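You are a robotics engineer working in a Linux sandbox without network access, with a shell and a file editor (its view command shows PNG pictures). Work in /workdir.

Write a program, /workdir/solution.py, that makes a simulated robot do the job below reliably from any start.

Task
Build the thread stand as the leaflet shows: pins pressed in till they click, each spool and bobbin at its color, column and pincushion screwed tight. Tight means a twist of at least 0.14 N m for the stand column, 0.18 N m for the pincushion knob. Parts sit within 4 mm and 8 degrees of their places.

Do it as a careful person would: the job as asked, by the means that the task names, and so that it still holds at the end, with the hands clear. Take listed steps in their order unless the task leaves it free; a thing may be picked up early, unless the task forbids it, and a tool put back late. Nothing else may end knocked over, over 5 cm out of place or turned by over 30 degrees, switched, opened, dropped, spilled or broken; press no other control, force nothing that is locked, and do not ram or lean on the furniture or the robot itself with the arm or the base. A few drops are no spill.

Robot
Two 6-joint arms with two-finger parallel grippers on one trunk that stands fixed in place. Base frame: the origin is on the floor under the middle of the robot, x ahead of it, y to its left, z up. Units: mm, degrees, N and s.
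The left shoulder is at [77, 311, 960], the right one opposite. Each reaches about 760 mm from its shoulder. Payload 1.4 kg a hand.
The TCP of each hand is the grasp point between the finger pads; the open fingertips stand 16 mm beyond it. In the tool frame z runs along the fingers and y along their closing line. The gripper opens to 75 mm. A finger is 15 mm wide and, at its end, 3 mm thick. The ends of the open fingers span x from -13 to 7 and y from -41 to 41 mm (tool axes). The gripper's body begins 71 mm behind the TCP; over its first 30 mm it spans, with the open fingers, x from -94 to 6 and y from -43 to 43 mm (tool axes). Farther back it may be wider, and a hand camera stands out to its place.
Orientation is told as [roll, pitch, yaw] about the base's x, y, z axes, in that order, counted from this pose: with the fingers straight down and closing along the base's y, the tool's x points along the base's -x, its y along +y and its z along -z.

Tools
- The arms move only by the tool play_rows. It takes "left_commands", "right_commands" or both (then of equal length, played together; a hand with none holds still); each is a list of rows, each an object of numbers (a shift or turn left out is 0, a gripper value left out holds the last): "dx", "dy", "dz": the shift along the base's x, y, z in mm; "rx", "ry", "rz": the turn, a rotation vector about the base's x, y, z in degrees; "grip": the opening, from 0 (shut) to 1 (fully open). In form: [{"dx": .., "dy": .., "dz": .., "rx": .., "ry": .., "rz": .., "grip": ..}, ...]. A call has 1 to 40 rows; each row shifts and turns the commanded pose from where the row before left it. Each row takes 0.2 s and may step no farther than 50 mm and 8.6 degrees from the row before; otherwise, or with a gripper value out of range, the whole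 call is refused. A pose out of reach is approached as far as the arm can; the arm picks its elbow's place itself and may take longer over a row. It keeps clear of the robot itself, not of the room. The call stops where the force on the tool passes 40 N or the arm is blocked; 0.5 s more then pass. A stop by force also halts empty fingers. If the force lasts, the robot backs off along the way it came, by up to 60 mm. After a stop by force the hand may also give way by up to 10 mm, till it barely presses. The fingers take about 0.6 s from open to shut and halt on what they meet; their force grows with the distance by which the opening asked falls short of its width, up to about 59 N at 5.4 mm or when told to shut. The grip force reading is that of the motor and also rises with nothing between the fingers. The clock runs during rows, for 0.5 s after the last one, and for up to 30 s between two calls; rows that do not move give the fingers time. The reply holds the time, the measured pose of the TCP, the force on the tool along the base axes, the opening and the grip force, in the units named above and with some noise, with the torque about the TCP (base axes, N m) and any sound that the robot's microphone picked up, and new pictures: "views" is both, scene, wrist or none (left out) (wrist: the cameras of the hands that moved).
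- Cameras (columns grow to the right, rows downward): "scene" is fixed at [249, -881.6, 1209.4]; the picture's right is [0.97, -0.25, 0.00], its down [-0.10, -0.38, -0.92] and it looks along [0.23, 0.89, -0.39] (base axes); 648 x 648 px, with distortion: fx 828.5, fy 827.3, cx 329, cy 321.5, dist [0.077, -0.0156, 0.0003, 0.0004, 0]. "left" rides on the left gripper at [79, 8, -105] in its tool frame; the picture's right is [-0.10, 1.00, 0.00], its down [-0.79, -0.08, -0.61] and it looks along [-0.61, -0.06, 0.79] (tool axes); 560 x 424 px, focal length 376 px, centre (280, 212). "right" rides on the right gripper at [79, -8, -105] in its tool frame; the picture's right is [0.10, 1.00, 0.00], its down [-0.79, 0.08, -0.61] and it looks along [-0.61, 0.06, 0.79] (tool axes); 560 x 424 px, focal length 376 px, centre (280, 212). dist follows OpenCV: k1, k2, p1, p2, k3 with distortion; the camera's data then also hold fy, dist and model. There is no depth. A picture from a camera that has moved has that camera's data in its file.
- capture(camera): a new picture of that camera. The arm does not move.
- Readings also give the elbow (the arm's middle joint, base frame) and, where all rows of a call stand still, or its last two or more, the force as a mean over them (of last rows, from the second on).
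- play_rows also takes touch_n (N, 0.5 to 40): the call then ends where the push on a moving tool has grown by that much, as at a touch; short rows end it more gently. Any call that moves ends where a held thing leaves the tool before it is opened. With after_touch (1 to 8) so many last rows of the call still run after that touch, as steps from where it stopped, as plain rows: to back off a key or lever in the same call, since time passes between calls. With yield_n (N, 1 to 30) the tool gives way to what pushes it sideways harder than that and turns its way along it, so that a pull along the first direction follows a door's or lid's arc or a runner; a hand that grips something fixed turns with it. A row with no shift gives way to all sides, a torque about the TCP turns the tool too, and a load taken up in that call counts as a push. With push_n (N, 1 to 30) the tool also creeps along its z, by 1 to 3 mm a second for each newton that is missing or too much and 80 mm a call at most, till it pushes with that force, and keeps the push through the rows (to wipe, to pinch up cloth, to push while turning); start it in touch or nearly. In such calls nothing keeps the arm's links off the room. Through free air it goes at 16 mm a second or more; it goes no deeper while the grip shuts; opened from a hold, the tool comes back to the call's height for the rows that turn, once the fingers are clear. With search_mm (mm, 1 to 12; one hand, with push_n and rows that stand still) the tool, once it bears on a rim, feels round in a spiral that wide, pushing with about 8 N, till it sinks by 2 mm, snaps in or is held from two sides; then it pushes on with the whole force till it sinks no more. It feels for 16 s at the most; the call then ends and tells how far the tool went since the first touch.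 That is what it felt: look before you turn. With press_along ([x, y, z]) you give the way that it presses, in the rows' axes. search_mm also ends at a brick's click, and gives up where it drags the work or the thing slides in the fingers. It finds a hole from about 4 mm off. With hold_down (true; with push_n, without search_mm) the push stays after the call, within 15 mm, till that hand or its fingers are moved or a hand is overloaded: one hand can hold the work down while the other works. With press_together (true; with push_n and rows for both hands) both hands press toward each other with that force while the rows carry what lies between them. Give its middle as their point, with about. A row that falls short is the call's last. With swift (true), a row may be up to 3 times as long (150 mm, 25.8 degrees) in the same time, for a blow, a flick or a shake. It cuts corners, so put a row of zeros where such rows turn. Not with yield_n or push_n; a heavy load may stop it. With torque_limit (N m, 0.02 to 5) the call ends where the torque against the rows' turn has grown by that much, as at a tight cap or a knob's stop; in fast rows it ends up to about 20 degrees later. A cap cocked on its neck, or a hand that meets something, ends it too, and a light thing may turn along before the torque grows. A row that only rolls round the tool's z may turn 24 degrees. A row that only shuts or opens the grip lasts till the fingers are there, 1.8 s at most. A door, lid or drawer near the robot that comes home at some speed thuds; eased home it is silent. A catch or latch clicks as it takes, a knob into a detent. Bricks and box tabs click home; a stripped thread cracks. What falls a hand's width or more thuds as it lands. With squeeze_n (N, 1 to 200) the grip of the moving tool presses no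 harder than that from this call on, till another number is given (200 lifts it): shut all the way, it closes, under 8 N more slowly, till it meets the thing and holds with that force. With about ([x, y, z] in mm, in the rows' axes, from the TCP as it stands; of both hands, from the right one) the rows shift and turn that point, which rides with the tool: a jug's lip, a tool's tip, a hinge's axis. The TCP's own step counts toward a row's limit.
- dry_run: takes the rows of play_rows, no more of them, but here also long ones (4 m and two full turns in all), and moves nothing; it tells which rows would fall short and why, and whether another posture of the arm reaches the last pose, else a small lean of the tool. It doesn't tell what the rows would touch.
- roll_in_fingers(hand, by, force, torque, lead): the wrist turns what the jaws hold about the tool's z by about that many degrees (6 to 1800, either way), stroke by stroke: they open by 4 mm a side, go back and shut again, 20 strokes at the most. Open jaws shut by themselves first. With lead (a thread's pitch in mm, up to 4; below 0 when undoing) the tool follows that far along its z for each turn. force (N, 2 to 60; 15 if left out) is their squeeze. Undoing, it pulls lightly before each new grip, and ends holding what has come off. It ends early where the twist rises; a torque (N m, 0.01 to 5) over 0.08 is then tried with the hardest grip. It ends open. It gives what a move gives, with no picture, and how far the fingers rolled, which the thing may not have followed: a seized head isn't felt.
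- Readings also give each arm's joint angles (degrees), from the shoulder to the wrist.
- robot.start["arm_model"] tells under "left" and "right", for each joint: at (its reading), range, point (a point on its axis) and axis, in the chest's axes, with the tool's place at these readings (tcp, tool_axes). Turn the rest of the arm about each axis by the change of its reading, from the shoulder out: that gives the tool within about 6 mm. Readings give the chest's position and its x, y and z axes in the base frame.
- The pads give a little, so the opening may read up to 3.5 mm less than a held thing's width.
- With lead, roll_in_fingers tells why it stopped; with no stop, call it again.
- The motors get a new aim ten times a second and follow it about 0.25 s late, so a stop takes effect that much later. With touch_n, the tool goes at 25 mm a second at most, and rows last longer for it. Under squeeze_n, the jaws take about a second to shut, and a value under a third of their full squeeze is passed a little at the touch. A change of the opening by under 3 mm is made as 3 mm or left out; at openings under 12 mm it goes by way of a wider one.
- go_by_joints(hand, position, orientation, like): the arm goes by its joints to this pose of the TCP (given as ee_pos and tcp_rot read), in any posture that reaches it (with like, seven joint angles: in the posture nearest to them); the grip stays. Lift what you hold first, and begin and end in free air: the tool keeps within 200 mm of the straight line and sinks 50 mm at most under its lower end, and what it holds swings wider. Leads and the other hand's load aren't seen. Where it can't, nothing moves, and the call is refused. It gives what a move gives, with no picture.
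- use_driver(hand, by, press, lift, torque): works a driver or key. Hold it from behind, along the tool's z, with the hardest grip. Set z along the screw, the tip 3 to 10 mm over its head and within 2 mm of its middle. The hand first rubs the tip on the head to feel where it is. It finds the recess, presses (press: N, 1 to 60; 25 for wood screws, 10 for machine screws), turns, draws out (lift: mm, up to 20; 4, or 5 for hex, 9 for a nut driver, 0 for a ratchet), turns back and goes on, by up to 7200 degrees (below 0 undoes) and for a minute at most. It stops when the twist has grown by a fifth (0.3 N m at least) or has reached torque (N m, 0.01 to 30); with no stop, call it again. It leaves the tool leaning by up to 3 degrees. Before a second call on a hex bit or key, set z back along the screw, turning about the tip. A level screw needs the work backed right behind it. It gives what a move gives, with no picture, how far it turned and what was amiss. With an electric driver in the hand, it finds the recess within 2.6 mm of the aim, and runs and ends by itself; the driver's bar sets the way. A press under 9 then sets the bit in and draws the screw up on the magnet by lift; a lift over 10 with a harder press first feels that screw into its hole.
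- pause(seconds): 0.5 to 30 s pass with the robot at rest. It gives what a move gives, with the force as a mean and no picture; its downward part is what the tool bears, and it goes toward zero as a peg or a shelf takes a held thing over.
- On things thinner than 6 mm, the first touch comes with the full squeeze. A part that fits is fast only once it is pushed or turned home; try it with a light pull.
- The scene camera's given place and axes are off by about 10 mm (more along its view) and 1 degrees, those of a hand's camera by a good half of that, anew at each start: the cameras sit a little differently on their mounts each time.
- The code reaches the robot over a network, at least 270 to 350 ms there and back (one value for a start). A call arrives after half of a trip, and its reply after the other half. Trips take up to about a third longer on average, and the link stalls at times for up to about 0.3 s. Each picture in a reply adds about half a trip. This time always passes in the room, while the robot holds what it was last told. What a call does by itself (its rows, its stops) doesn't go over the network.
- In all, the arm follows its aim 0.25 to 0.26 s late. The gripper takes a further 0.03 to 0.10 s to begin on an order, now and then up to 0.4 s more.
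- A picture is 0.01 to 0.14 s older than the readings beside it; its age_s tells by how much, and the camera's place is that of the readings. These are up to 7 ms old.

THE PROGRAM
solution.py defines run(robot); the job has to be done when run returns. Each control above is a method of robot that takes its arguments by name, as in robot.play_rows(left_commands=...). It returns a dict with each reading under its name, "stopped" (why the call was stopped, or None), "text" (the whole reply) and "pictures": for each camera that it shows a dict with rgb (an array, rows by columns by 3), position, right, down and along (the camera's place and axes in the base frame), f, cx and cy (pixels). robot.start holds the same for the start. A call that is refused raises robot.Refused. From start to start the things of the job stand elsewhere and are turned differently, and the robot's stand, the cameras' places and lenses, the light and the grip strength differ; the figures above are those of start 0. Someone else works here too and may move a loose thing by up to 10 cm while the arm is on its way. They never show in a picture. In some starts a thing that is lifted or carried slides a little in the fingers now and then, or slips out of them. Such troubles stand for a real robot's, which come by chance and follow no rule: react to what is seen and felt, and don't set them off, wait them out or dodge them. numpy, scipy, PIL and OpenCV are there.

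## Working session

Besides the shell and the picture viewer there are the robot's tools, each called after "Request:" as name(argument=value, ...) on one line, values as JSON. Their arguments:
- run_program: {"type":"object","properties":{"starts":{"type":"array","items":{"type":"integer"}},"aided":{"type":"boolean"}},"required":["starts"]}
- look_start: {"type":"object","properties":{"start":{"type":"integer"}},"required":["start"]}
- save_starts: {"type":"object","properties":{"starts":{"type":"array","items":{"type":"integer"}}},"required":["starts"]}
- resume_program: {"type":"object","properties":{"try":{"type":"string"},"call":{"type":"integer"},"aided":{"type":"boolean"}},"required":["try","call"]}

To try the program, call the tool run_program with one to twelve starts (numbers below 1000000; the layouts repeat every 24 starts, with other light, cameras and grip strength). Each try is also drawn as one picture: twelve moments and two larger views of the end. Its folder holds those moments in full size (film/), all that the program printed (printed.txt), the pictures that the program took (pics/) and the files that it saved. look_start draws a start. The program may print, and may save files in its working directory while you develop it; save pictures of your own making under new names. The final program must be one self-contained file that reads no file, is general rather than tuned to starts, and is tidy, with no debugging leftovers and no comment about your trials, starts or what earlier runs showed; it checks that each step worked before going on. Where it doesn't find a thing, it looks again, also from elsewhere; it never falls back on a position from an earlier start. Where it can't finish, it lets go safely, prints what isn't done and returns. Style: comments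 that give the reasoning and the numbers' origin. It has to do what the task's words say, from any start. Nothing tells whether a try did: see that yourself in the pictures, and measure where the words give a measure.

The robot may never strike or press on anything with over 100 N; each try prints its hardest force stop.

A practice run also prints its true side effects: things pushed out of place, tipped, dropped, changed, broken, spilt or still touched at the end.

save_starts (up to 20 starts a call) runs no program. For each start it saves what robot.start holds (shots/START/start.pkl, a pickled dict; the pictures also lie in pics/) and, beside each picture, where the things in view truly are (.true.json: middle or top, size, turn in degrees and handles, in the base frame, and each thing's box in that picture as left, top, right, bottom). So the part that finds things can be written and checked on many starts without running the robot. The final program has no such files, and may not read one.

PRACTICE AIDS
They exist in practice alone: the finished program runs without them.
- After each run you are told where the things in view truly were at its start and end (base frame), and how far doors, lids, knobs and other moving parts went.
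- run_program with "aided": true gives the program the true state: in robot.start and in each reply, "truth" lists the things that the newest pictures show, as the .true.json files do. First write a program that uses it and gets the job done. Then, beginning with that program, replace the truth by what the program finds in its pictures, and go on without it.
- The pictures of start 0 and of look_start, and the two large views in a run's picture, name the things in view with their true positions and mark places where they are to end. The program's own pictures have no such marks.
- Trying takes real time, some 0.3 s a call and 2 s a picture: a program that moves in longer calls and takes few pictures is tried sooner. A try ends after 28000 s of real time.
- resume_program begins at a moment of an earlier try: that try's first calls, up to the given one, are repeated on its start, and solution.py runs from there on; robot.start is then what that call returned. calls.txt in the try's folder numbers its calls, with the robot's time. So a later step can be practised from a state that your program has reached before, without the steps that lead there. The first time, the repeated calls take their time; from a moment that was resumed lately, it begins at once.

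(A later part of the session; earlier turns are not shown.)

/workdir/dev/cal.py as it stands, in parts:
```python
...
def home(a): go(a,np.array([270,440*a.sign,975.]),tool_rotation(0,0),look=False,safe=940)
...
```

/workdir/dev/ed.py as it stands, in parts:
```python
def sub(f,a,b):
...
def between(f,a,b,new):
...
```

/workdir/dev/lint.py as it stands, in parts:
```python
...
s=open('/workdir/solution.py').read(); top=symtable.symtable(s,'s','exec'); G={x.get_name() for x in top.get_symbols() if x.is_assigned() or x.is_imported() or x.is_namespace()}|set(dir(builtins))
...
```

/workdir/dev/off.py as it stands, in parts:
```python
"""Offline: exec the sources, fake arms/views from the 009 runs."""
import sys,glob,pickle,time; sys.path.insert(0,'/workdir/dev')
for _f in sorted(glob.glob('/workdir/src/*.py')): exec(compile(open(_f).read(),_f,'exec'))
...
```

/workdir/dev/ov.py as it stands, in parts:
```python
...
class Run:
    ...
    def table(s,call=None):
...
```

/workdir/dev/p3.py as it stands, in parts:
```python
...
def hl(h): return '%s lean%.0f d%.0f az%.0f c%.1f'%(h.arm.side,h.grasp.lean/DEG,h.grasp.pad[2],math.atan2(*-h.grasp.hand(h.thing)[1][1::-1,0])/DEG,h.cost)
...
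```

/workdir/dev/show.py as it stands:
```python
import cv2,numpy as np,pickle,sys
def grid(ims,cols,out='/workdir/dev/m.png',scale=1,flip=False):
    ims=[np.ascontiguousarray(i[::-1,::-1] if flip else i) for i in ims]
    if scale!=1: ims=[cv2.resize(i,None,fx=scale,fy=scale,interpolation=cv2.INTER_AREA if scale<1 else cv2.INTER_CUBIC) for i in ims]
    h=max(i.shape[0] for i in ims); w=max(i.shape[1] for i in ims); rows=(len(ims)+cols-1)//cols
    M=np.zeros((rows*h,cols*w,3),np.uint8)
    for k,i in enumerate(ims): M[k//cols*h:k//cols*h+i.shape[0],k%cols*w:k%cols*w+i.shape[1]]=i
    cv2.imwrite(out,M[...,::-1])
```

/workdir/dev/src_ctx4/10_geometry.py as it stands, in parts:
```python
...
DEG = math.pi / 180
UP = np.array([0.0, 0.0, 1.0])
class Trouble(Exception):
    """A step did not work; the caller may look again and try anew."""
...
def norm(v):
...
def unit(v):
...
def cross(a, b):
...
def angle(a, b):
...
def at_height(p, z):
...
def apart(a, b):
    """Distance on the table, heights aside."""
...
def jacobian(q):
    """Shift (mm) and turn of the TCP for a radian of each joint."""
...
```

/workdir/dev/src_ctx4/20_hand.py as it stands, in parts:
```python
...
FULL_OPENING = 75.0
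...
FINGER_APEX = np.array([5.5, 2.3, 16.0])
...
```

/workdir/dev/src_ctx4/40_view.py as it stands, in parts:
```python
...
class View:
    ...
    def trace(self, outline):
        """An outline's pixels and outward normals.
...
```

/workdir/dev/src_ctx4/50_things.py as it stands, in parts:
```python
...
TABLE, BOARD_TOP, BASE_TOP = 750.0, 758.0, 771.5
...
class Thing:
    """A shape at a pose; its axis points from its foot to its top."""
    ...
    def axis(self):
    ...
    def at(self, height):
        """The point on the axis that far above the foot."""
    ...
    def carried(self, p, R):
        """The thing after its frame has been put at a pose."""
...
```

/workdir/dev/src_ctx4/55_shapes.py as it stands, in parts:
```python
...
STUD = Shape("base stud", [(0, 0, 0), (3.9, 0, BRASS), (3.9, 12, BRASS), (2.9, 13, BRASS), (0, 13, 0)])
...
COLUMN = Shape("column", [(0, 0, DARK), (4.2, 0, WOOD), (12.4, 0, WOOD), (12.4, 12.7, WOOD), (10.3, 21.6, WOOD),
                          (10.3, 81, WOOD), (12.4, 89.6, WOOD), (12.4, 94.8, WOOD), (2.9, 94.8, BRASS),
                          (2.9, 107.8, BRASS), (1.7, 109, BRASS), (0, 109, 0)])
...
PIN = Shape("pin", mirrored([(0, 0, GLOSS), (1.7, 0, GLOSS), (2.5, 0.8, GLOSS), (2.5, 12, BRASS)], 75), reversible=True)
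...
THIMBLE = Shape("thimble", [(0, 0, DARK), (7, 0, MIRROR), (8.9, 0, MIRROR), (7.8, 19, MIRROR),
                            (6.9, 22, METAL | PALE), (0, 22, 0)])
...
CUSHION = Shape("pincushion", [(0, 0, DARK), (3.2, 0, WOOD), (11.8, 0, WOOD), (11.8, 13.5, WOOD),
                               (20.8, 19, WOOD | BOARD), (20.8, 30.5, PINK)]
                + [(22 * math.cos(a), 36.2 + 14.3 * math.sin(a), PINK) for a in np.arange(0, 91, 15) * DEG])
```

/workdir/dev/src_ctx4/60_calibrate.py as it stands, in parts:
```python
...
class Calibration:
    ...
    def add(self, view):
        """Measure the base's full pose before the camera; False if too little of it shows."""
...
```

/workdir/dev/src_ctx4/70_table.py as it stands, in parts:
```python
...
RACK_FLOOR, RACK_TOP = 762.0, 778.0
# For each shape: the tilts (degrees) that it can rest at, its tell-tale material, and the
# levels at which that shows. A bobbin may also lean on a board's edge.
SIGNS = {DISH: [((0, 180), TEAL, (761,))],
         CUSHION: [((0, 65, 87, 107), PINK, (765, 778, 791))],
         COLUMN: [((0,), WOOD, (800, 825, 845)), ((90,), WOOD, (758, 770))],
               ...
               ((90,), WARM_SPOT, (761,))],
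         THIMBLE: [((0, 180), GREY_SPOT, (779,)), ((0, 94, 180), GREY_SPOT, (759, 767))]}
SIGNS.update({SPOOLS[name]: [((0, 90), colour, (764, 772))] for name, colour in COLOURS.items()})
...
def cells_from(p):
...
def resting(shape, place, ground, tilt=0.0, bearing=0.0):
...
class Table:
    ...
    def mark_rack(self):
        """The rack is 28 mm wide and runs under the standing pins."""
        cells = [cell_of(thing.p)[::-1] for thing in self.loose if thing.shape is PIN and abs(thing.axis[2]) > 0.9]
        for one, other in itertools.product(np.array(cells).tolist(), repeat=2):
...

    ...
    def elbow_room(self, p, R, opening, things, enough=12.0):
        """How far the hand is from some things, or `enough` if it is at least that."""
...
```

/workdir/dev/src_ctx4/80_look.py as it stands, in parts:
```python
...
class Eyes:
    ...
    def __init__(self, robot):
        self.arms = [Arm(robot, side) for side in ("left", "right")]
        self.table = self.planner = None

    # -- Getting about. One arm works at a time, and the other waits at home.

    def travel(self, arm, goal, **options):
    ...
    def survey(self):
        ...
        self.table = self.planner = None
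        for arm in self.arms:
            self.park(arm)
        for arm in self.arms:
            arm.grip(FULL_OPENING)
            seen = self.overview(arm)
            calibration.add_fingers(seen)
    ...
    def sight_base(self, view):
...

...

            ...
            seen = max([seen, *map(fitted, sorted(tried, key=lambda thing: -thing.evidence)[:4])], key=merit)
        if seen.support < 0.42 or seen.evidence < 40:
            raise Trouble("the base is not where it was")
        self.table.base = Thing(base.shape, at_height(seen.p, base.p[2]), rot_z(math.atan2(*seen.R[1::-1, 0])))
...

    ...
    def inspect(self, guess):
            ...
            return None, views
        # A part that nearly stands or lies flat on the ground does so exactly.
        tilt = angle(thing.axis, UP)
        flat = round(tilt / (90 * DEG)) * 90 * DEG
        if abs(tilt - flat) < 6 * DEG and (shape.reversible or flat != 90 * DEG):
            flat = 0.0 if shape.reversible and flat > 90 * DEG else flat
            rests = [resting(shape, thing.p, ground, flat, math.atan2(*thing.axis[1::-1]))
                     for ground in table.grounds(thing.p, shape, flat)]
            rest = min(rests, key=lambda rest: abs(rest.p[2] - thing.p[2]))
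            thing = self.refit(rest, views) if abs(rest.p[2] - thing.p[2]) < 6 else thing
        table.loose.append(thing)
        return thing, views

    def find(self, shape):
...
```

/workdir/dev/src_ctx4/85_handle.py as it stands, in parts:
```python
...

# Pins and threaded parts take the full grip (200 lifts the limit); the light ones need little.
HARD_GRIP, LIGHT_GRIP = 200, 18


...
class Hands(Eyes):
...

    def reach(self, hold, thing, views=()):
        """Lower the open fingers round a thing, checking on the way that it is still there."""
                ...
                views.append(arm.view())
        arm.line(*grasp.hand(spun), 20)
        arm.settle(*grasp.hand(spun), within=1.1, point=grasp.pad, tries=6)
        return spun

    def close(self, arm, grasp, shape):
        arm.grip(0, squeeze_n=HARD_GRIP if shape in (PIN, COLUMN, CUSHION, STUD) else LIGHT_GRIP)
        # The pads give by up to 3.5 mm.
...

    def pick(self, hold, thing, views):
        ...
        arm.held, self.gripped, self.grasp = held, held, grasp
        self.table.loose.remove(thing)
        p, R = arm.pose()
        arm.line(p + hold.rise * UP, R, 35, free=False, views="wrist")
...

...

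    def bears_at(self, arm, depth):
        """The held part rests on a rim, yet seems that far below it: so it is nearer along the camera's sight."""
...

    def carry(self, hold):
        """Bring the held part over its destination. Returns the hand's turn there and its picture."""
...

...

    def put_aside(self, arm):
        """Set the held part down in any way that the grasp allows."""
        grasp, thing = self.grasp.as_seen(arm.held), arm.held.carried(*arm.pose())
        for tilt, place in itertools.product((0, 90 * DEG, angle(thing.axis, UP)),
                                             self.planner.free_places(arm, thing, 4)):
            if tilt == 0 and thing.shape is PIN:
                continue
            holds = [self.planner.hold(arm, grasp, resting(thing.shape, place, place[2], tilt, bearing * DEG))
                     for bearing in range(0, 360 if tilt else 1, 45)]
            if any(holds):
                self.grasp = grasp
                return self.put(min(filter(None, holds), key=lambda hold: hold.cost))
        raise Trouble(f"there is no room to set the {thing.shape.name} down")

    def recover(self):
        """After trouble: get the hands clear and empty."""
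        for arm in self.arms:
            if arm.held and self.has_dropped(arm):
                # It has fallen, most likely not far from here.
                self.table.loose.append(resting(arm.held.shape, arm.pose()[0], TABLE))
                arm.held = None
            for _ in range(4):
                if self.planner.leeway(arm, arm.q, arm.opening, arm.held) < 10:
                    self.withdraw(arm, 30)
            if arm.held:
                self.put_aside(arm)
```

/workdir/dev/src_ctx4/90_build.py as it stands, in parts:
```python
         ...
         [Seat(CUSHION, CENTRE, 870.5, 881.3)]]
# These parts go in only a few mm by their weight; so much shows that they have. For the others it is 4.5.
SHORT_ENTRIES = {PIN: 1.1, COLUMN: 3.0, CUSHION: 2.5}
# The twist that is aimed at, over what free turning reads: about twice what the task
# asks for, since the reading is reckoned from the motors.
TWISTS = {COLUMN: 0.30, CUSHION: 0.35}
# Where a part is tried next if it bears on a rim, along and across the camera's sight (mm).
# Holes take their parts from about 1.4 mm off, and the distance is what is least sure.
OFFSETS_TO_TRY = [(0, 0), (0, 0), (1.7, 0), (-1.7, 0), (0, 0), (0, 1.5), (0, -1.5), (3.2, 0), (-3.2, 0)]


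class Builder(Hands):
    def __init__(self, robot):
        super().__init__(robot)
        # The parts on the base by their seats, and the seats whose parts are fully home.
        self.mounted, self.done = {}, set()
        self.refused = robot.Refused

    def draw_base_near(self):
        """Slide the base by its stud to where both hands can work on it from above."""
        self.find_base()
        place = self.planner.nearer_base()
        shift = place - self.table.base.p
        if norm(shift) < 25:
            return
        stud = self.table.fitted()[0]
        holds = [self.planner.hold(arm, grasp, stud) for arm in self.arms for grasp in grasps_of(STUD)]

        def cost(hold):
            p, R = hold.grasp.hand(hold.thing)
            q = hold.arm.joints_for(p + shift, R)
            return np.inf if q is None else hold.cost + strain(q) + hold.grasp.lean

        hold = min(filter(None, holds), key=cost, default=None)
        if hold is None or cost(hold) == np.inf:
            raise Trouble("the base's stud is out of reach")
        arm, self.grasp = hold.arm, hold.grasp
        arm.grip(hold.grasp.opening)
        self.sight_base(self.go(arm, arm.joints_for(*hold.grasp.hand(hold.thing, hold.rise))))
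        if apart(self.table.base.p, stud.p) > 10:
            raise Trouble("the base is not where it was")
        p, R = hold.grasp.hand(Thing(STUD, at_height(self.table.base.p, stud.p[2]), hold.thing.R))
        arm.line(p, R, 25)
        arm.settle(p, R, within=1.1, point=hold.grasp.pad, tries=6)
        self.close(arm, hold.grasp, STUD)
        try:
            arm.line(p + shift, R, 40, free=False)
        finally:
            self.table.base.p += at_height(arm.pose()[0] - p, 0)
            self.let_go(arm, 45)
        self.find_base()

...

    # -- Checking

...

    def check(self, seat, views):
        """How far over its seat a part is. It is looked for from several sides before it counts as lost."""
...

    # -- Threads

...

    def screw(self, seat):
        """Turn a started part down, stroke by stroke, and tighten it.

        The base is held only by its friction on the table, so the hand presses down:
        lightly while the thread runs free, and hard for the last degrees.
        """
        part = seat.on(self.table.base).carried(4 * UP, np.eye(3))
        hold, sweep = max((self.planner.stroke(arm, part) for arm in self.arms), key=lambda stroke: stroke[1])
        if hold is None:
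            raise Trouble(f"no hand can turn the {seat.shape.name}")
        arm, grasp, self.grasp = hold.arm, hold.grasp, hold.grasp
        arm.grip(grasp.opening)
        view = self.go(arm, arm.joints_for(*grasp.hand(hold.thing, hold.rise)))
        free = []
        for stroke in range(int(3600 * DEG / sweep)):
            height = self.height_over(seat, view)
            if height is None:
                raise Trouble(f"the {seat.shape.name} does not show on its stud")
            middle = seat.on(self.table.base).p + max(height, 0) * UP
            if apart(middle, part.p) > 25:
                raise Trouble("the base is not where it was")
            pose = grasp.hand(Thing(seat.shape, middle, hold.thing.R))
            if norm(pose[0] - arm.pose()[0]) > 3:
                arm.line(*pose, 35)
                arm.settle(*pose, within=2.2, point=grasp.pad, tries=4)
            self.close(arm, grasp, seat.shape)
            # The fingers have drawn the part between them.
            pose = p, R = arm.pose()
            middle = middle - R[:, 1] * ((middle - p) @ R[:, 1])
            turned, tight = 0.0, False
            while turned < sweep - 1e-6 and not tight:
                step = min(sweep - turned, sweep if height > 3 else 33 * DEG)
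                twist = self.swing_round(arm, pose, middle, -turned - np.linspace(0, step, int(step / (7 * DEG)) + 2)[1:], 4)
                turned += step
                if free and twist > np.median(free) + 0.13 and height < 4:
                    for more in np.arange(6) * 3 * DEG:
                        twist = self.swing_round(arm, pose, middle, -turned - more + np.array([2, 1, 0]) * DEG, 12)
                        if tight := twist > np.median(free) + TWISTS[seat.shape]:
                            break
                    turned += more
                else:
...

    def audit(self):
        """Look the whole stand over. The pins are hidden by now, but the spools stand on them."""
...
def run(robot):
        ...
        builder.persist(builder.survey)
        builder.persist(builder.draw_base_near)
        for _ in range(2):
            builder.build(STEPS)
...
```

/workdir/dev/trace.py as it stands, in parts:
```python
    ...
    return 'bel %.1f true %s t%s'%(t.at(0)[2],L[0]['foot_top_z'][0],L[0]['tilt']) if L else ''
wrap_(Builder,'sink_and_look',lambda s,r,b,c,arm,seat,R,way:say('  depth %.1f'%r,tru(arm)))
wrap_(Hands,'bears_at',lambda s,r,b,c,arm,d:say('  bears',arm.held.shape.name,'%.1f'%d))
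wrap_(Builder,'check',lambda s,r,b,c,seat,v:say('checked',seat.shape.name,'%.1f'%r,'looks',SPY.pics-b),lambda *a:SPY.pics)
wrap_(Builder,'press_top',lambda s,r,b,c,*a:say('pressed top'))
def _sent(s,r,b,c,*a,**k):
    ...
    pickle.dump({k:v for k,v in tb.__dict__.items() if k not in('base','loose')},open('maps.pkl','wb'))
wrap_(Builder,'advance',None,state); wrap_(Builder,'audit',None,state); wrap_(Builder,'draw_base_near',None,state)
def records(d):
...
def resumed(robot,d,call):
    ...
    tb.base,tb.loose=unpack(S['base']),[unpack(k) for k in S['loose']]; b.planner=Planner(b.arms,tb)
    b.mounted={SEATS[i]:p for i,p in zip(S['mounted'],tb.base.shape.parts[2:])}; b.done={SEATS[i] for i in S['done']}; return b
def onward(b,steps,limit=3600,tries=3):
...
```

```bash
cd /workdir && ls runs | tail -12; for s in 1 8 14; do echo "== $s"; awk '/===== column/{f=1} /===== pin$/{if(f)exit} f' runs/032_start$s/out.txt | grep -E "stroke|  base|swing|height|Trouble" | awk '{ $1="";$2="";$3=""; print}' | sed -n '4,200p' | cut -c1-90 | awk '/base/{printf "%s %s|", $0, ""; next} /height/{printf "h%s|",$3; next} /swing/{printf "sw%s p%s T%s\n",$2,$4,$6; next} {print}' | sed -E 's/base \[[^]]*\] d//g; s/s0\.[0-9]+ e[0-9]+//g' | tail -32; done
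```

```text
030_start3
031_start1
031_start3
031_start4
031_start9
032_start1
032_start14
032_start21
032_start33
032_start4
032_start8
032_start9
== 1
    [-0.3 -1.2 -0.1] yaw-0.1  |    [ 0.5 0.5 -0.5] yaw+0.0  |    [-0.3 -0.1 -0. ] yaw-0.0  |    [ 0.2 -0.1 -0.2] yaw+0.0  |    [-0.6 0.1 0.4] yaw+0.1  |    [-0. 0. 0.4] yaw+0.0  |    [ 1.2 -0.9 0.4] yaw+0.5  |h5.8|   stroke left lean6 d0 az31 c-2.1 132
   stroke right lean24 d0 az108 c-1.8 132
    [-0.4 1.1 -0. ] yaw-0.1  |h5.5|sw-132 p4 T0.08
    [-0.3 0.1 0.6] yaw+0.0  |h5.4|sw-132 p4 T0.07
    [0.3 0.5 0.6] yaw-0.7  |h4.8|sw-132 p4 T0.06
    [0.9 0.6 0.5] yaw-1.5  |h4.5|sw-132 p4 T0.04
    [0.7 0.9 0.6] yaw+0.9  |h4.0|sw-132 p4 T0.09
    [-11.7 1.6 0.7] yaw-2.0  |h3.5|sw-132 p4 T0.06
    [0.6 0.4 0.7] yaw+0.2  |h3.1|sw-132 p4 T0.07
    [-4.4 5. 0.6] yaw-1.3  |h2.5|sw-33 p4 T0.06
sw-66 p4 T0.05
sw-99 p4 T0.07
sw-132 p4 T0.06
    [-0.6 -0.9 0.6] yaw-1.5  |h1.8|sw-33 p4 T0.10
sw-66 p4 T0.10
sw-99 p4 T0.06
sw-132 p4 T0.06
    [-1.9 4.4 0.8] yaw-0.6  |h1.4|sw-33 p4 T0.06
sw-66 p4 T0.06
sw-99 p4 T0.08
sw-132 p4 T0.05
    [-6.1 -2.4 0.9] yaw-3.7  |h0.9|   is not where it was
    [ 0.8 -0.4 0.5] yaw+0.2  |h0.3|   stroke left lean6 d0 az30 c-2.1 132
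   stroke right lean18 d0 az111 c-1.9 132
    [-1.1 0.4 0.2] yaw-0.2  |h1.0|sw-33 p4 T0.06
sw-66 p4 T0.07
sw-99 p4 T0.05
sw-132 p4 T0.29
sw-132 p12 T0.31
sw-135 p12 T0.33
sw-138 p12 T0.39
== 8
    [-0.8 0.6 0.8] yaw-0.0  |    [-0.2 0.5 1.1] yaw+0.0  |    [-0. -0. 1.1] yaw+0.1  |    [ 0. -0. 1.1] yaw+0.0  |    [0.5 0. 1.4] yaw-0.1  |h5.7|   stroke left lean6 d0 az23 c-2.1 132
   stroke right lean6 d0 az111 c-2.1 132
    [-0.1 -0.8 -0.1] yaw-0.0  |h6.1|sw-132 p4 T0.05
    [ 3.4 0.2 -0.3] yaw-3.8  |h5.5|sw-132 p4 T0.05
    [ 0.2 -0.3 -0.2] yaw+0.2  |h5.3|sw-132 p4 T0.08
    [ 0.6 1.1 -0.3] yaw-0.2  |h4.9|sw-132 p4 T0.07
    [ 1.8 -0.4 -0.2] yaw-1.5  |h4.5|sw-132 p4 T0.06
    [-0.1 0.9 -0.3] yaw-0.4  |h4.1|sw-132 p4 T0.05
    [ 0. -0.1 -0.1] yaw+0.2  |h2.9|sw-33 p4 T0.06
sw-66 p4 T0.06
sw-99 p4 T0.06
sw-132 p4 T0.08
    [-0.3 -0. 0. ] yaw-0.1  |h2.7|sw-33 p4 T0.06
sw-66 p4 T0.05
sw-99 p4 T0.05
sw-132 p4 T0.04
    [ 3.2 -0.1 -0.3] yaw-3.1  |h2.6|sw-33 p4 T0.06
sw-66 p4 T0.05
sw-99 p4 T0.06
sw-132 p4 T0.05
    [-0.7 -0.1 0.2] yaw-0.7  |h1.5|sw-33 p4 T0.05
sw-66 p4 T0.04
sw-99 p4 T0.10
sw-132 p4 T0.08
    [ 2.3 -0.7 0.3] yaw-2.4  |h0.9|sw-33 p4 T0.09
sw-66 p4 T0.08
sw-99 p4 T0.05
sw-132 p4 T0.16
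    [-2. 1.6 0.2] yaw-3.5  |h0.7|sw-33 p4 T0.24
sw-33 p12 T0.26
sw-36 p12 T0.33
sw-39 p12 T0.38
== 14
   stroke right lean48 d0 az115 c-1.5 132
    [-0. -0.7 -0.1] yaw+0.1  |h5.3|sw-132 p4 T0.05
    [-0.4 0.6 0.3] yaw-0.1  |h5.4|sw-132 p4 T0.06
    [0.1 0.1 0.1] yaw+0.5  |h4.8|sw-132 p4 T0.05
    [1.8 0.7 0.3] yaw-1.9  |h4.4|sw-132 p4 T0.08
    [0.2 0.3 0.2] yaw+0.3  |h4.2|sw-132 p4 T0.05
    [-0.2 -0.1 0.1] yaw-0.2  |h3.4|sw-132 p4 T0.05
    [-0.5 -0.5 0.2] yaw-1.1  |h2.8|sw-33 p4 T0.06
sw-66 p4 T0.11
sw-99 p4 T0.12
sw-132 p4 T0.07
    [0.8 0.2 0.3] yaw+0.4  |h2.6|sw-33 p4 T0.08
sw-66 p4 T0.09
sw-99 p4 T0.07
sw-132 p4 T0.08
    [-0.8 1.4 0.3] yaw-0.2  |h2.1|sw-33 p4 T0.04
sw-66 p4 T0.04
sw-99 p4 T0.07
sw-132 p4 T0.09
    [0.2 1.6 0.4] yaw+0.2  |h1.5|sw-33 p4 T0.07
sw-66 p4 T0.06
sw-99 p4 T0.10
sw-132 p4 T0.06
    [-0.1 0.5 0.5] yaw-0.1  |h0.8|sw-33 p4 T0.07
sw-66 p4 T0.06
sw-99 p4 T0.09
sw-132 p4 T0.25
sw-132 p12 T0.21
sw-135 p12 T0.25
sw-138 p12 T0.31
sw-141 p12 T0.31
sw-144 p12 T0.44
```

```bash
cd /workdir && cat > dev/edit5.py <<'EOF'
import sys; sys.path.insert(0,'/workdir/dev')
from ed import *
B='90_build.py'
between(B,'# These parts go in only a few mm','class Builder','''# These parts go in only a few mm by their weight; so much shows that they have. For the others it is 4.5.
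SHORT_ENTRIES = {PIN: 1.1, COLUMN: 3.0, CUSHION: 2.5}
# The task's tolerance for a part's place.
TOLERANCE = 4.0
# The twist that is aimed at, over what free turning reads: about twice what the task
# asks for, since the reading is reckoned from the motors.
TWISTS = {COLUMN: 0.30, CUSHION: 0.35}
# Where a part is tried next if it bears on a rim, along and across the camera's sight (mm).
# Holes take their parts from about 1.4 mm off, and the distance is what is least sure.
OFFSETS_TO_TRY = [(0, 0), (0, 0), (1.7, 0), (-1.7, 0), (0, 0), (0, 1.5), (0, -1.5), (3.2, 0), (-3.2, 0)]


''')
between(B,'class Builder','    # -- Checking','''class Builder(Hands):
    def __init__(self, robot):
        super().__init__(robot)
        # The parts on the base by their seats, and the seats whose parts are fully home.
        self.mounted, self.done = {}, set()
        # Where the base stood when it was last found handy, and the troubles since the last pick.
        self.handy, self.setbacks = None, 0
        self.refused = robot.Refused

    def draw_base_near(self):
        """Slide the base, by its stud or its column, to where both hands can work on it from above."""
        if self.handy is not None and apart(self.handy, self.table.base.p) < 25:
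            return
        self.find_base()
        shift = self.planner.nearer_base() - self.table.base.p
        handle = max(self.table.fitted(), key=lambda part: (part.shape is COLUMN, part.shape is STUD))

        def cost(hold):
            p, R = hold.grasp.hand(hold.thing)
            q = hold.arm.joints_for(p + shift, R)
            return np.inf if q is None else hold.cost + strain(q) + abs(hold.grasp.lean)

        holds = [self.planner.hold(arm, grasp, handle)
                 for arm in self.arms for grasp in grasps_of(handle.shape) if norm(shift) > 25]
        hold = min(filter(None, holds), key=cost, default=None)
        if hold and cost(hold) < np.inf:
            self.slide_base(hold, shift)
            self.find_base()
        self.handy = self.table.base.p.copy()

    def slide_base(self, hold, shift):
        arm, grasp, handle, self.grasp = hold.arm, hold.grasp, hold.thing, hold.grasp
        arm.grip(grasp.opening)
        self.sight_base(self.go(arm, arm.joints_for(*grasp.hand(handle, hold.rise))))
        if apart(self.table.base.p, handle.p) > 10:
            raise Trouble("the base is not where it was")
        p, R = grasp.hand(Thing(handle.shape, at_height(self.table.base.p, handle.p[2]), handle.R))
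        arm.line(p, R, 25)
        arm.settle(p, R, within=1.4, point=grasp.pad, tries=6)
        self.close(arm, grasp, handle.shape)
        try:
            arm.line(p + shift, R, 40, free=False)
        finally:
            self.table.base.p += at_height(arm.pose()[0] - p, 0)
            self.let_go(arm, 45)

    # -- Fitting a part

    def aim(self, arm, seat, R, carried=False):
        """Look at the held part and the base. Returns the hand's pose that puts the one on the other's seat."""
        view = arm.view()
        return hand_for(self.sight_held(view, carried), R, seat.on(self.sight_base(view)))

    def depth(self, arm, seat, p, R):
        """How far the held part's foot is below the rim that it is to pass, if this pose would seat it."""
        above = arm.held.carried(*arm.pose()).at(0) - arm.held.carried(p, R).at(0)
        return seat.entry - seat.foot - above[2]

    def sink_and_aim(self, arm, seat, p, R, depth):
        arm.sink(depth - self.depth(arm, seat, p, R), 3.5)
        return self.aim(arm, seat, R)

    def bearing_aim(self, arm, seat, p, R):
        """The held part rests on the rim. If it seems to be below that, it is nearer along the camera's sight."""
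        depth, sight = self.depth(arm, seat, p, R), arm.held.at(0) - arm.lens()[0]
        if abs(depth) > 6:
            raise Trouble(f"the {seat.shape.name} does not come down where it should")
        arm.held = self.gripped = arm.held.carried(sight * depth / (arm.pose()[1] @ sight)[2], np.eye(3))
        return self.aim(arm, seat, R)

    def feel_rim(self, arm, seat, p, R):
        """Set the part down beside its hole. That touch tells its distance, which a picture hardly does."""
        travel, things = seat.entry - seat.foot, self.table.fitted()
        beside = max((p + travel * UP + side * R[:, 1] for side in (-7.5, 7.5)),
                     key=lambda p: self.table.elbow_room(p, R, arm.opening, things, 25))
        self.hover(arm, beside, R, arm.held.at(0), gap=9, within=1.4, tries=4)
        p, R = self.bearing_aim(arm, seat, *self.sink_and_aim(arm, seat, p, R, 7))
        arm.rise(6)
        return p, R

    def insert(self, hold, seat):
        """Bring the held part into its hole or onto its spike, as far as it goes."""
        arm = hold.arm
        hold, R, view = self.carry(hold)
        if apart(seat.on(self.sight_base(view)).p, hold.thing.p) > 10:
            raise Trouble("the base is not where it was")
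        p, R = self.aim(arm, seat, R, carried=True)
        # The thimble mirrors all round it, so its size in a picture says little.
        felt, enough = seat.shape in (*SHORT_ENTRIES, THIMBLE), SHORT_ENTRIES.get(seat.shape, 4.5)
        if felt:
            p, R = self.feel_rim(arm, seat, p, R)
        for along, sideways in OFFSETS_TO_TRY:
            offset = (seat.entry - seat.foot) * UP + along * unit(at_height(-R[:, 0], 0)) + sideways * R[:, 1]
            for _ in range(4):
                if not self.hover(arm, p + offset, R, arm.held.at(0)):
                    break
                p, R = self.aim(arm, seat, R)
            p, R = self.sink_and_aim(arm, seat, p, R, enough + 3)
            if self.depth(arm, seat, p, R) > enough:
                if self.lower(arm, seat, p, R):
                    return
                (p, R), felt = self.aim(arm, seat, R, carried=True), False
            if not felt:
                (p, R), felt = self.bearing_aim(arm, seat, p, R), True
            arm.rise(6)
        raise Trouble(f"the {seat.shape.name} does not go into its place")

    def lower(self, arm, seat, p, R):
        """Take a part that seems started the rest of its way down. Returns whether it truly was."""
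        if seat.shape is PIN:
            # Beyond this force the pin slides through the fingers.
            return self.press(arm, p, R, arm.held.at(0), 24)
        if arm.pose()[0][2] - p[2] > 12:
            arm.line(p + 3 * UP, R, 25, free=False)
        arm.sink(arm.pose()[0][2] - p[2] + 1, 3 if seat.shape in TWISTS else 2)
        return seat.shape in TWISTS or self.depth(arm, seat, *self.aim(arm, seat, R)) > 7

    def press(self, arm, p, R, point, most):
        """Press a pin on to a pose, harder and harder, till it clicks. Returns whether it is in its hole.

        There it goes almost freely to 5 mm from home, where one on the rim stays at 11.
        The arm gives by about 0.2 mm for each newton, and may be stopped as blocked.
        """
        q = arm.joints_for(p, R, spare=4 * DEG)
        if q is None:
            raise Trouble(f"the {arm.side} arm cannot press there")
        arm.clicked = inside = False
        with contextlib.suppress(Trouble):
            for force in range(3, most + 1, 3):
                arm.follow([q + arm.press_lead(q, -force * UP)], free=False)
                here, turned = arm.pose()
                miss = here + turned @ point - p - R @ point
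                inside |= miss[2] + 0.2 * force < 7.1
                if arm.clicked or norm(miss[:2]) > 5 + 0.15 * force or (force >= 15 and not inside):
                    break
        arm.relax()
        return arm.clicked or inside

    def press_top(self, seat):
        """Press a started pin home with the shut fingers' ends. Push fits take up to about 25 N."""
        holds = [self.planner.seated(arm, Grasp(PIN, lean * DEG, PIN.height, FINGER_APEX[2]), seat)
                 for arm in self.arms for lean in range(0, 25, 6)]
        hold = min(filter(None, holds), key=lambda hold: hold.cost + 9 * hold.grasp.lean, default=None)
        if hold is None:
            raise Trouble("the pin's top is out of reach")
        arm, grasp, self.grasp = hold.arm, hold.grasp, hold.grasp
        arm.grip(0)
        view = self.go(arm, arm.joints_for(*grasp.hand(hold.thing, hold.rise)))
        for _ in range(2):
            p, R = grasp.hand(Thing(PIN, seat.on(self.sight_base(view)).p, hold.thing.R))
            self.hover(arm, p + 4 * UP, R, grasp.pad, gap=11)
            arm.sink(17, 3)
            self.press(arm, p, R, grasp.pad, 30)
            self.withdraw(arm, 30)
            view = arm.view()
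            if arm.clicked:
                return view
        print("A pin was pressed as hard as the arm can, but no click was heard.")
        return view

    def mount(self, hold, seat):
        """Bring the held part as far home as it goes, and let go of it."""
        arm = hold.arm
        self.insert(hold, seat)
        self.mounted[seat] = seat.part()
        self.table.base.shape.parts.append(self.mounted[seat])
        if seat.shape is PIN and arm.clicked:
            self.done.add(seat)
        self.let_go(arm, hold.rise)
        return arm.view()

    def unmount(self, seat):
        self.table.base.shape.parts.remove(self.mounted.pop(seat))
        self.done.discard(seat)

    def lift_off(self, seat, height):
        """Take a part that has stuck on its way down off its spike again."""
        holds = [self.planner.seated(arm, grasp, seat) for arm in self.arms for grasp in grasps_of(seat.shape)]
        if hold := min(filter(None, holds), key=lambda hold: hold.cost + hold.grasp.cost, default=None):
            hold.thing.p[2] += height
            try:
                self.pick(hold, hold.thing, [])
            finally:
                if hold.arm.held:
                    self.unmount(seat)

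''')
between(B,'    def check(self','    # -- Threads','''    def check(self, seat, views, limit=np.inf):
        """How far over its seat a part is. It is looked at from several sides before it counts
        as lost, or as higher than the limit."""
        views, place, heights = list(views), seat.on(self.table.base).p, []
        arm = views[-1].arm if views else self.nearest_arm(place)
        for index in range(len(views) + 3):
            if index == len(views):
                views.append(self.go(arm, self.planner.viewpoint(arm, place, views, 200)))
            with contextlib.suppress(Trouble):
                if (height := self.height_over(seat, views[index])) is not None:
                    heights.append(height)
                    if height < limit:
                        break
        if heights:
            return min(heights)
        self.find_base()
        if apart(seat.on(self.table.base).p, place) > 15:
            return self.check(seat, [], limit)
        self.unmount(seat)
        raise Trouble(f"the {seat.shape.name} is not in its place")

''')
between(B,'    def screw(self','    def audit','''    def screw(self, seat):
        """Turn a started part down, stroke by stroke, and tighten it."""
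        part = seat.on(self.table.base).carried(4 * UP, np.eye(3))
        hold, sweep = max((self.planner.stroke(arm, part) for arm in self.arms), key=lambda stroke: stroke[1])
        if hold is None:
            raise Trouble(f"no hand can turn the {seat.shape.name}")
        arm, grasp, self.grasp = hold.arm, hold.grasp, hold.grasp
        arm.grip(grasp.opening)
        view = self.go(arm, arm.joints_for(*grasp.hand(hold.thing, hold.rise)))
        # What the twist reads while the thread runs free; the joints' friction alone gives about this.
        middle, free = part.p, [0.07]
        # The threads take about four turns.
        for _ in range(int(10 * 360 * DEG / sweep)):
            height = self.height_over(seat, view)
            if height is None or apart(middle, self.table.base.p) > 20:
                raise Trouble(f"the {seat.shape.name} is not where it was")
            middle = seat.on(self.table.base).p + max(height, 0) * UP
            pose = grasp.hand(Thing(seat.shape, middle, hold.thing.R))
            if norm(pose[0] - arm.pose()[0]) > 3:
                arm.line(*pose, 35)
                arm.settle(*pose, within=2.2, point=grasp.pad, tries=4)
            self.close(arm, grasp, seat.shape)
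            # The fingers have drawn the part between them.
            p, R = arm.pose()
            middle = middle - R[:, 1] * ((middle - p) @ R[:, 1])
            turned = self.turn_down(arm, middle, sweep, sweep if height > 3 else 33 * DEG, free, TWISTS[seat.shape])
            if turned is None:
                self.let_go(arm, 45)
                return arm.view()
            arm.relax()
            arm.grip(grasp.opening)
            self.swing_round(arm, grasp.hand(Thing(seat.shape, middle, hold.thing.R)), middle,
                             np.linspace(-turned, 0, int(turned / (7.5 * DEG)) + 2), views="wrist")
            view = arm.view()
        raise Trouble(f"the {seat.shape.name} does not get tight")

    def turn_down(self, arm, middle, sweep, piece, free, tight):
        """One clockwise stroke, in pieces. Returns its angle, or None once the twist has grown by `tight`.

        The base is held only by its friction on the table, so the hand presses down:
        lightly while the thread runs free, and hard for the last degrees.
        """
        pose, turned = arm.pose(), 0.0
        while turned < sweep - 1e-6:
            step = min(sweep - turned, piece)
            angles = np.linspace(turned, turned + step, int(step / (7 * DEG)) + 2)[1:]
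            twist, turned = self.swing_round(arm, pose, middle, -angles, 4), angles[-1]
            if twist < np.median(free) + 0.13:
                free.append(twist)
                continue
            for turned in turned + np.arange(12) * 1.5 * DEG:
                twist = self.swing_round(arm, pose, middle, -turned + np.array([1, 0.5, 0]) * DEG, 12)
                if twist > np.median(free) + tight:
                    return None
        return turned

    # -- The job

    def fetch(self, seats):
        """Get a part for one of some seats into a hand. Returns the hold in which it is to end,
        and the seat, which is None if it has to be set down first."""
        for arm in self.arms:
            if arm.held:
                # After trouble a new grasp may do better. A pin would topple, so it is kept longer.
                grasp = self.grasp.as_seen(arm.held)
                ends = [(hold, seat) for seat in seats if (hold := self.planner.seated(arm, grasp, seat))]
                if ends and self.setbacks < (5 if arm.held.shape is PIN else 3):
                    return min(ends, key=lambda end: end[0].cost)
                self.put_aside(arm)
        self.draw_base_near()
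        thing, views = self.find(seats[0].shape)
        pick, put, seat = self.planner.route(thing, seats)
        self.setbacks = 0
        self.pick(pick, thing, views)
        return put, seat

    def advance(self, seats):
        """One move of a part toward one of some seats, and all that it then takes to get it home."""
        seat, views = next((seat for seat in seats if seat in self.mounted), None), []
        if seat is None:
            hold, seat = self.fetch(seats)
            if seat is None:
                return self.put(hold)
            views = [self.mount(hold, seat)]
        if seat.shape in (PIN, *TWISTS) and seat not in self.done:
            self.check(seat, views)
            views = [self.press_top(seat) if seat.shape is PIN else self.screw(seat)]
        # A pin's top is too faint against the column to tell its height; the click has done that.
        limit = np.inf if seat.shape is PIN else TOLERANCE
        if (height := self.check(seat, views, limit)) > limit:
            if seat.shape not in TWISTS:
                self.lift_off(seat, height)
            raise Trouble(f"the {seat.shape.name} stayed {height:.0f} mm short of its place")
        self.done.add(seat)

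    def persist(self, step, *arguments, tries=4):
        """Do a step; after trouble, get the hands clear and try it anew."""
        for _ in range(tries):
            try:
                if self.planner:
                    self.recover()
                return step(*arguments)
            except (Trouble, self.refused) as trouble:
                print("Trouble:", trouble)
                self.setbacks += 1
        raise Trouble("too much went wrong")

    def build(self, steps):
        for seats in steps:
            # A part may be set down twice on its way.
            for _ in range(5 * len(seats)):
                if free := [seat for seat in seats if seat not in self.done]:
                    self.persist(self.advance, free, tries=10)
            if not self.done.issuperset(seats):
                raise Trouble(f"the {seats[0].shape.name} did not get to its place")

''')
sub(B,'''        for arm in self.arms:
            arm.grip(FULL_OPENING)
            self.park(arm)''','''        for arm in self.arms:
            if arm.held:
                self.put_aside(arm)
            arm.grip(FULL_OPENING)
            self.park(arm)''')
sub(B,"        builder.persist(builder.draw_base_near)\n","")

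H='85_handle.py'
sub(H,'''# Pins and threaded parts take the full grip (200 lifts the limit); the light ones need little.
HARD_GRIP, LIGHT_GRIP = 200, 18
''','''# The fingers' squeeze (N; 200 lifts the limit). Plastic parts need little, while the
# smooth thimble would swing between the pads.
SQUEEZES, LIGHT_SQUEEZE = {PIN: 200, COLUMN: 200, CUSHION: 200, STUD: 200, THIMBLE: 35}, 18
''')
sub(H,"squeeze_n=HARD_GRIP if shape in (PIN, COLUMN, CUSHION, STUD) else LIGHT_GRIP","squeeze_n=SQUEEZES.get(shape, LIGHT_SQUEEZE)")
sub(H,'''    def reach(self''','''    def hover(self, arm, p, R, point, gap=6, within=0.7, tries=10):
        """Bring a point of the hand a gap short of a pose, on the way that the shoulder alone
        would take it down. Returns whether the hand had to move."""
        slopes = jacobian(arm.q)
        down = unit(slopes[:3, 1] + cross(slopes[3:, 1], R @ point))
        p = p + gap * down / down[2]
        off = arm.settle(p, R, within, point, loose=down, tries=0)
        if off < 1.25 * within:
            return False
        if off > 3:
            arm.line(p, R, 25, free=False)
        arm.settle(p, R, within, point, loose=down, tries=tries)
        return True

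    def reach(self''')
sub(H,'''        arm.line(*grasp.hand(spun), 20)
        arm.settle(*grasp.hand(spun), within=1.1, point=grasp.pad, tries=6)
''','''        if thing.shape is PIN and abs(thing.axis[2]) < 0.5:
            # A lying pin is caught only by fingers that touch the ground.
            self.hover(arm, *grasp.hand(spun), grasp.pad, within=1.4)
            arm.sink(10, 1.5)
        else:
            arm.line(*grasp.hand(spun), 20)
            arm.settle(*grasp.hand(spun), within=1.6, point=grasp.pad, tries=6)
''')
sub(H,"        self.table.loose.remove(thing)\n","        self.table.loose = [other for other in self.table.loose if other is not thing]\n")
between(H,'    def bears_at','    def carry','')
between(H,'    def put_aside',None,'''    def put_aside(self, arm):
        """Set the held part down in any way that the grasp allows. A pin that is stood up will topple."""
        grasp, thing = self.grasp.as_seen(arm.held), arm.held.carried(*arm.pose())
        tilts = (90 * DEG, 0) if thing.shape is PIN else (0, 90 * DEG)
        for tilt, place in itertools.product((*tilts, angle(thing.axis, UP)), self.planner.free_places(arm, thing, 8)):
            holds = [self.planner.hold(arm, grasp, resting(thing.shape, place, place[2], tilt, bearing * DEG))
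                     for bearing in range(0, 360 if tilt else 1, 45)]
            if any(holds):
                self.grasp = grasp
                return self.put(min(filter(None, holds), key=lambda hold: hold.cost))
        raise Trouble(f"there is no room to set the {thing.shape.name} down")

    def recover(self):
        """After trouble: get the hands clear, and find out where things are."""
        for arm in self.arms:
            if arm.held and self.has_dropped(arm):
                # It has fallen, most likely not far from here.
                self.table.loose.append(resting(arm.held.shape, arm.pose()[0], TABLE))
                arm.held = None
            for _ in range(4):
                if self.planner.leeway(arm, arm.q, arm.opening, arm.held) < 10:
                    (self.let_go if self.grasp and not arm.held else self.withdraw)(arm, 30)
        if self.base_lost:
            self.find_base()
''')

L='80_look.py'
sub(L,"        self.table = self.planner = None\n\n    # -- Getting","        self.table = self.planner = None\n        self.base_lost = False\n\n    # -- Getting")
sub(L,'''        if seen.support < 0.42 or seen.evidence < 40:
            raise''','''        # Where it was expected, a small piece of it will do.
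        self.base_lost = seen.support < 0.42 or seen.evidence < (20 if apart(seen.p, base.p) < 8 else 40)
        if self.base_lost:
            raise''')
between(L,'        # A part that nearly stands','        table.loose.append(thing)\n        return thing, views','''        # A part that nearly stands or lies flat on the ground does so exactly.
        tilt = angle(thing.axis, UP)
        flat = min(np.array(FLAT_TILTS.get(shape, (0, 90, 180))) * DEG, key=lambda flat: abs(flat - tilt))
        if (off := abs(tilt - flat)) < 12 * DEG:
            flat = 0.0 if shape.reversible and flat > 100 * DEG else flat
            rests = [resting(shape, thing.p, ground, flat, math.atan2(*thing.axis[1::-1]))
                     for ground in table.grounds(thing.p, shape, flat)]
            rest = min(rests, key=lambda rest: abs(rest.p[2] - thing.p[2]))
            seen = self.refit(rest, views)
            if abs(rest.p[2] - thing.p[2]) < 6 and (off < 6 * DEG or seen.support > 0.85 * thing.support):
                thing = seen
''')
T='70_table.py'
sub(T,'''# For each shape: the tilts (degrees) that it can rest at''','''# The tilts (degrees) at which the tapered parts rest on level ground.
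FLAT_TILTS = {THIMBLE: (0, 94, 180), CUSHION: (0, 65, 87, 107)}
# For each shape: the tilts that it can rest at''')
sub(T,"CUSHION: [((0, 65, 87, 107), PINK","CUSHION: [(FLAT_TILTS[CUSHION], PINK")
sub(T,"((0, 94, 180), GREY_SPOT, (759","(FLAT_TILTS[THIMBLE], GREY_SPOT, (759")
sub(T,'''        """The rack is 28 mm wide and runs under the standing pins."""
''','''        """The rack is 28 mm wide and runs under the standing pins. The column stands on a little peg."""
        for column in [thing for thing in self.loose if thing.shape is COLUMN and thing.axis[2] > 0.9]:
            self.relief[cells_from(column.p) < 7] = BOARD_TOP + 12
''')
P='/workdir/dev/trace.py'
between(P,"wrap_(Builder,'sink_and_look'","wrap_(Builder,'press_top'","""wrap_(Builder,'sink_and_aim',lambda s,r,b,c,arm,seat,*a:say('  depth %.1f'%s.depth(arm,seat,*r),tru(arm)))
wrap_(Builder,'bearing_aim',lambda s,r,b,c,arm,seat,*a:say('  bears',arm.held.shape.name,'%.1f'%b),lambda s,*a:s.depth(*a))
wrap_(Builder,'lower',lambda s,r,b,c,arm,seat,*a:say('  lowered',r,'%.1f'%s.depth(arm,seat,*a),tru(arm)))
wrap_(Builder,'check',lambda s,r,b,c,seat,*a:say('checked',seat.shape.name,'%.1f'%r,'looks',SPY.pics-b),lambda *a:SPY.pics)
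wrap_(Builder,'slide_base',lambda s,r,b,c,h,shift:say('slid base',hl(h),shift))
wrap_(Builder,'lift_off',lambda s,r,b,c,*a:say('lifted off'))
""")
sub(P,"; wrap_(Builder,'draw_base_near',None,state)","")
sub(P,"b.done={SEATS[i] for i in S['done']}; return b","b.done={SEATS[i] for i in S['done']}; b.handy=tb.base.p.copy() if b.mounted else None; return b")
EOF
python dev/edit5.py && python dev/build.py && python dev/lint.py; grep -n "Dry runs" src/*.py; cat dev/d5.py dev/p3.py; sed -n 1,200p dev/off.py | cut -c1-170 | grep -E "^def |^[A-Z]+ ?="
```

```text
src/70_table.py:127:        # The stand's slab reaches to x = 160 and z = 890. Dry runs show how near its shoulders the hands may come.
from off import *
def seats_for():
    Z=np.zeros(3); o=[[Seat(COLUMN,Z,770,783)],[Seat(PIN,SITES[c],760.5,770.6) for c in COLOURS]]
    o+=[[Seat(SPOOLS[c],SITES[c],770.6,835.5)] for c in COLOURS]+[[Seat(BOBBINS[c],SITES[c],815.6,835.5)] for c in COLOURS]
    return o+[[Seat(THIMBLE,SITES['peg'],770,784)],[Seat(DISH,Z,864,879)],[Seat(CUSHION,Z,867.4,879)]]
for s in eval(sys.argv[1]):
    arms,tb=loadtable(s); P=Planner(list(arms.values()),tb); t0=time.time(); o=[]
    if len(sys.argv)>2: tb.base.p[0]=max(float(sys.argv[2]),MAP_X[tb.top].min()+90)
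    for seats in seats_for():
        while seats:
            sh=seats[0].shape; th=[t for t in tb.loose if t.shape is sh]
            if not th: o.append('none:'+sh.name); break
            th=th[0]
            if sh is THIMBLE and th.axis[2]<-.5: th.R=np.eye(3); th.p[2]+=4
            t1=time.time()
            try: pick,put,seat=P.route(th,seats)
            except Trouble: o.append(f'FAIL {sh.name} t{angle(th.axis,UP)/DEG:.0f} {th.p[:2].astype(int)}'); pick=None; seat=seats[0]
            tb.loose.remove(th)
            if pick: o.append(f"{'' if seat else '*'}{sh.name[0] if ' ' in sh.name else ''}{sh.name.split()[-1][:3]}{pick.arm.side[0].upper()}{pick.grasp.lean/DEG:.0f}:{P.debug:.1f}"+('' if seat else f'(t{angle(put.thing.axis,UP)/DEG:.0f},{time.time()-t1:.0f}s)'))
            if seat: seats.remove(seat); tb.base.shape.parts.append(seat.part())
            else: tb.loose.insert(0,put.thing if put.thing.axis[2]<.7 else resting(sh,put.thing.p,tb.level[cell_of(put.thing.p)]))
    print(s,'%.0fs'%(time.time()-t0),tb.base.p[:2].astype(int),' '.join(o),flush=True)
from p1 import *
def hl(h): return '%s lean%.0f d%.0f az%.0f c%.1f'%(h.arm.side,h.grasp.lean/DEG,h.grasp.pad[2],math.atan2(*-h.grasp.hand(h.thing)[1][1::-1,0])/DEG,h.cost)
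def chain(P,t,seats,quiet=False):
    o=[]
    for k in range(4):
        t0=time.time()
        try: pick,put,seat=P.route(t,seats)
        except Trouble as e: o.append('FAIL %.0fs'%(time.time()-t0)); return o,None
        o.append('%s -> %s %s t%.0f %.0fs'%(hl(pick),hl(put),'SEAT' if seat else put.thing.p[:2].astype(int),angle(put.thing.axis,UP)/DEG,time.time()-t0))
        P.table.loose.remove(t)
        if seat: return o,seat
        tilt=angle(put.thing.axis,UP); g=P.table.level[cell_of(put.thing.p)]
        t=resting(t.shape,put.thing.p,g,0 if tilt<.7 else {THIMBLE:94,CUSHION:65}.get(t.shape,90)*DEG,math.atan2(*put.thing.axis[1::-1])); P.table.loose.append(t)
    return o+['LOOP'],None
if __name__=='__main__':
  for c in CASES:
    P,t=setup(*c)
    if t.shape is THIMBLE: t.p[2]=P.table.ground_under(t.p[None])[0]+THIMBLE.rest_height(94*DEG)
    print(c[0],*chain(P,t,[x for x in SEATS if x.shape is t.shape][-1:])[0],sep='\n   ')
def draw(view,things,reach=3,crop=None,size=300,others=()):
def load9(s):
def calibrate(arms,views,verbose=False):
def loadrun(d,final=True):
def survey(s):
LAYOUTS=[s for s in range(24) if s!=18]
SHAPES={s.name:s for s in [COLUMN,PIN,THIMBLE,DISH,CUSHION,*SPOOLS.values(),*BOBBINS.values()]}
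def loadtable(s):
def mapim(tb,k=3):
```

```bash
cd /workdir && sed -n '/^def loadtable/,/^def mapim/p' dev/off.py; cat dev/p1.py | head -30; cat dev/d6.py | head -20; ls dev/*.pkl | head -60 | tr '\n' ' '
```

```text
def loadtable(s):
    D=pickle.load(open(f'/workdir/dev/things{s}.pkl','rb')); tb=Table.__new__(Table); tb.__dict__.update(D['maps'])
    tb.base=Thing(BaseShape([Thing(STUD,at_height(UP,16.5),np.eye(3)),Thing(PEG,at_height(SITES['peg'],17),np.eye(3))]),*D['base']); tb.loose=[Thing(SHAPES[n],p,R) for n,p,R in D['things']]
    class Rb: start=pickle.load(open('/workdir/shots/0/start.pkl','rb'))
    arms={h:Arm(Rb,h) for h in('left','right')}
    for h,a in arms.items(): a.errors=D['errors'][h]
    return arms,tb
def mapim(tb,k=3):
from ov import *
SEATS=[x for s in STEPS for x in s]
def setup(run,call,n,shape):
    r=Run(run); tb=r.table(call); t=r.fits(n)['inspect']; old=min((x for x in tb.loose if x.shape is shape),key=lambda x:apart(x.p,t.p),default=None)
    if old is not None: tb.loose.remove(old)
    tb.loose.append(t); return Planner(list(r.arms.values()),tb),t
CASES=[('032_start4',626,146,THIMBLE),('032_start9',757,179,THIMBLE),('032_start21',669,184,THIMBLE),('032_start4',429,103,PIN)]
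if __name__=='__main__':
  for c in CASES:
    P,t=setup(*c); print(c[0],t.p,t.axis,'ground',P.table.ground_under(t.p[None]),'grasps',len(grasps_of(t.shape)),min(g.lean for g in grasps_of(t.shape))/DEG,max(g.lean for g in grasps_of(t.shape))/DEG)
    for a in P.arms:
        print(a.side,'pick',[(round(g.lean/DEG),g.pad[2],round(h.cost,1)) for g in grasps_of(t.shape) if (h:=P.hold(a,g,t))])
    a=P.arms[1]; pl=P.free_places(a,t,3); print(pl)
    if t.shape is THIMBLE: print('put',[(round(g.lean/DEG),g.pad[2]) for g in grasps_of(t.shape) if P.hold(a,g,resting(t.shape,pl[0],pl[0][2]),leans=np.array([-15,0,15])*DEG)])
from off import *
ims=[]
for s in eval(sys.argv[1]):
    arms,tb=loadtable(s); P=Planner(list(arms.values()),tb); t0=time.time(); p0=tb.base.p.copy()
    tb.loose=[t for t in tb.loose if t.shape is not THIMBLE or tb.level[cell_of(t.p)]>750]
    tb.base.p=P.nearer_base(); o=[]
    for a in arms.values():
        h,sw=P.stroke(a,Seat(COLUMN,np.zeros(3),770,783).on(tb.base)); o.append('%s r%.0f '%(a.side,apart(a.root,tb.base.p))+('-' if h is None else 'lean %.0f sweep %.0f'%(h.grasp.lean/DEG,sw/DEG)))
    print(s,p0[:2].astype(int),tb.base.p[:2].astype(int),o,'%.1fs'%(time.time()-t0)); ims.append(mapim(tb,1))
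grid(ims,4)
dev/005_start0.pkl dev/005_start1.pkl dev/sends.pkl dev/things0.pkl dev/things1.pkl dev/things10.pkl dev/things11.pkl dev/things12.pkl dev/things13.pkl dev/things14.pkl dev/things15.pkl dev/things16.pkl dev/things17.pkl dev/things19.pkl dev/things2.pkl dev/things20.pkl dev/things21.pkl dev/things22.pkl dev/things23.pkl dev/things3.pkl dev/things4.pkl dev/things5.pkl dev/things6.pkl dev/things7.pkl dev/things8.pkl dev/things9.pkl 
```

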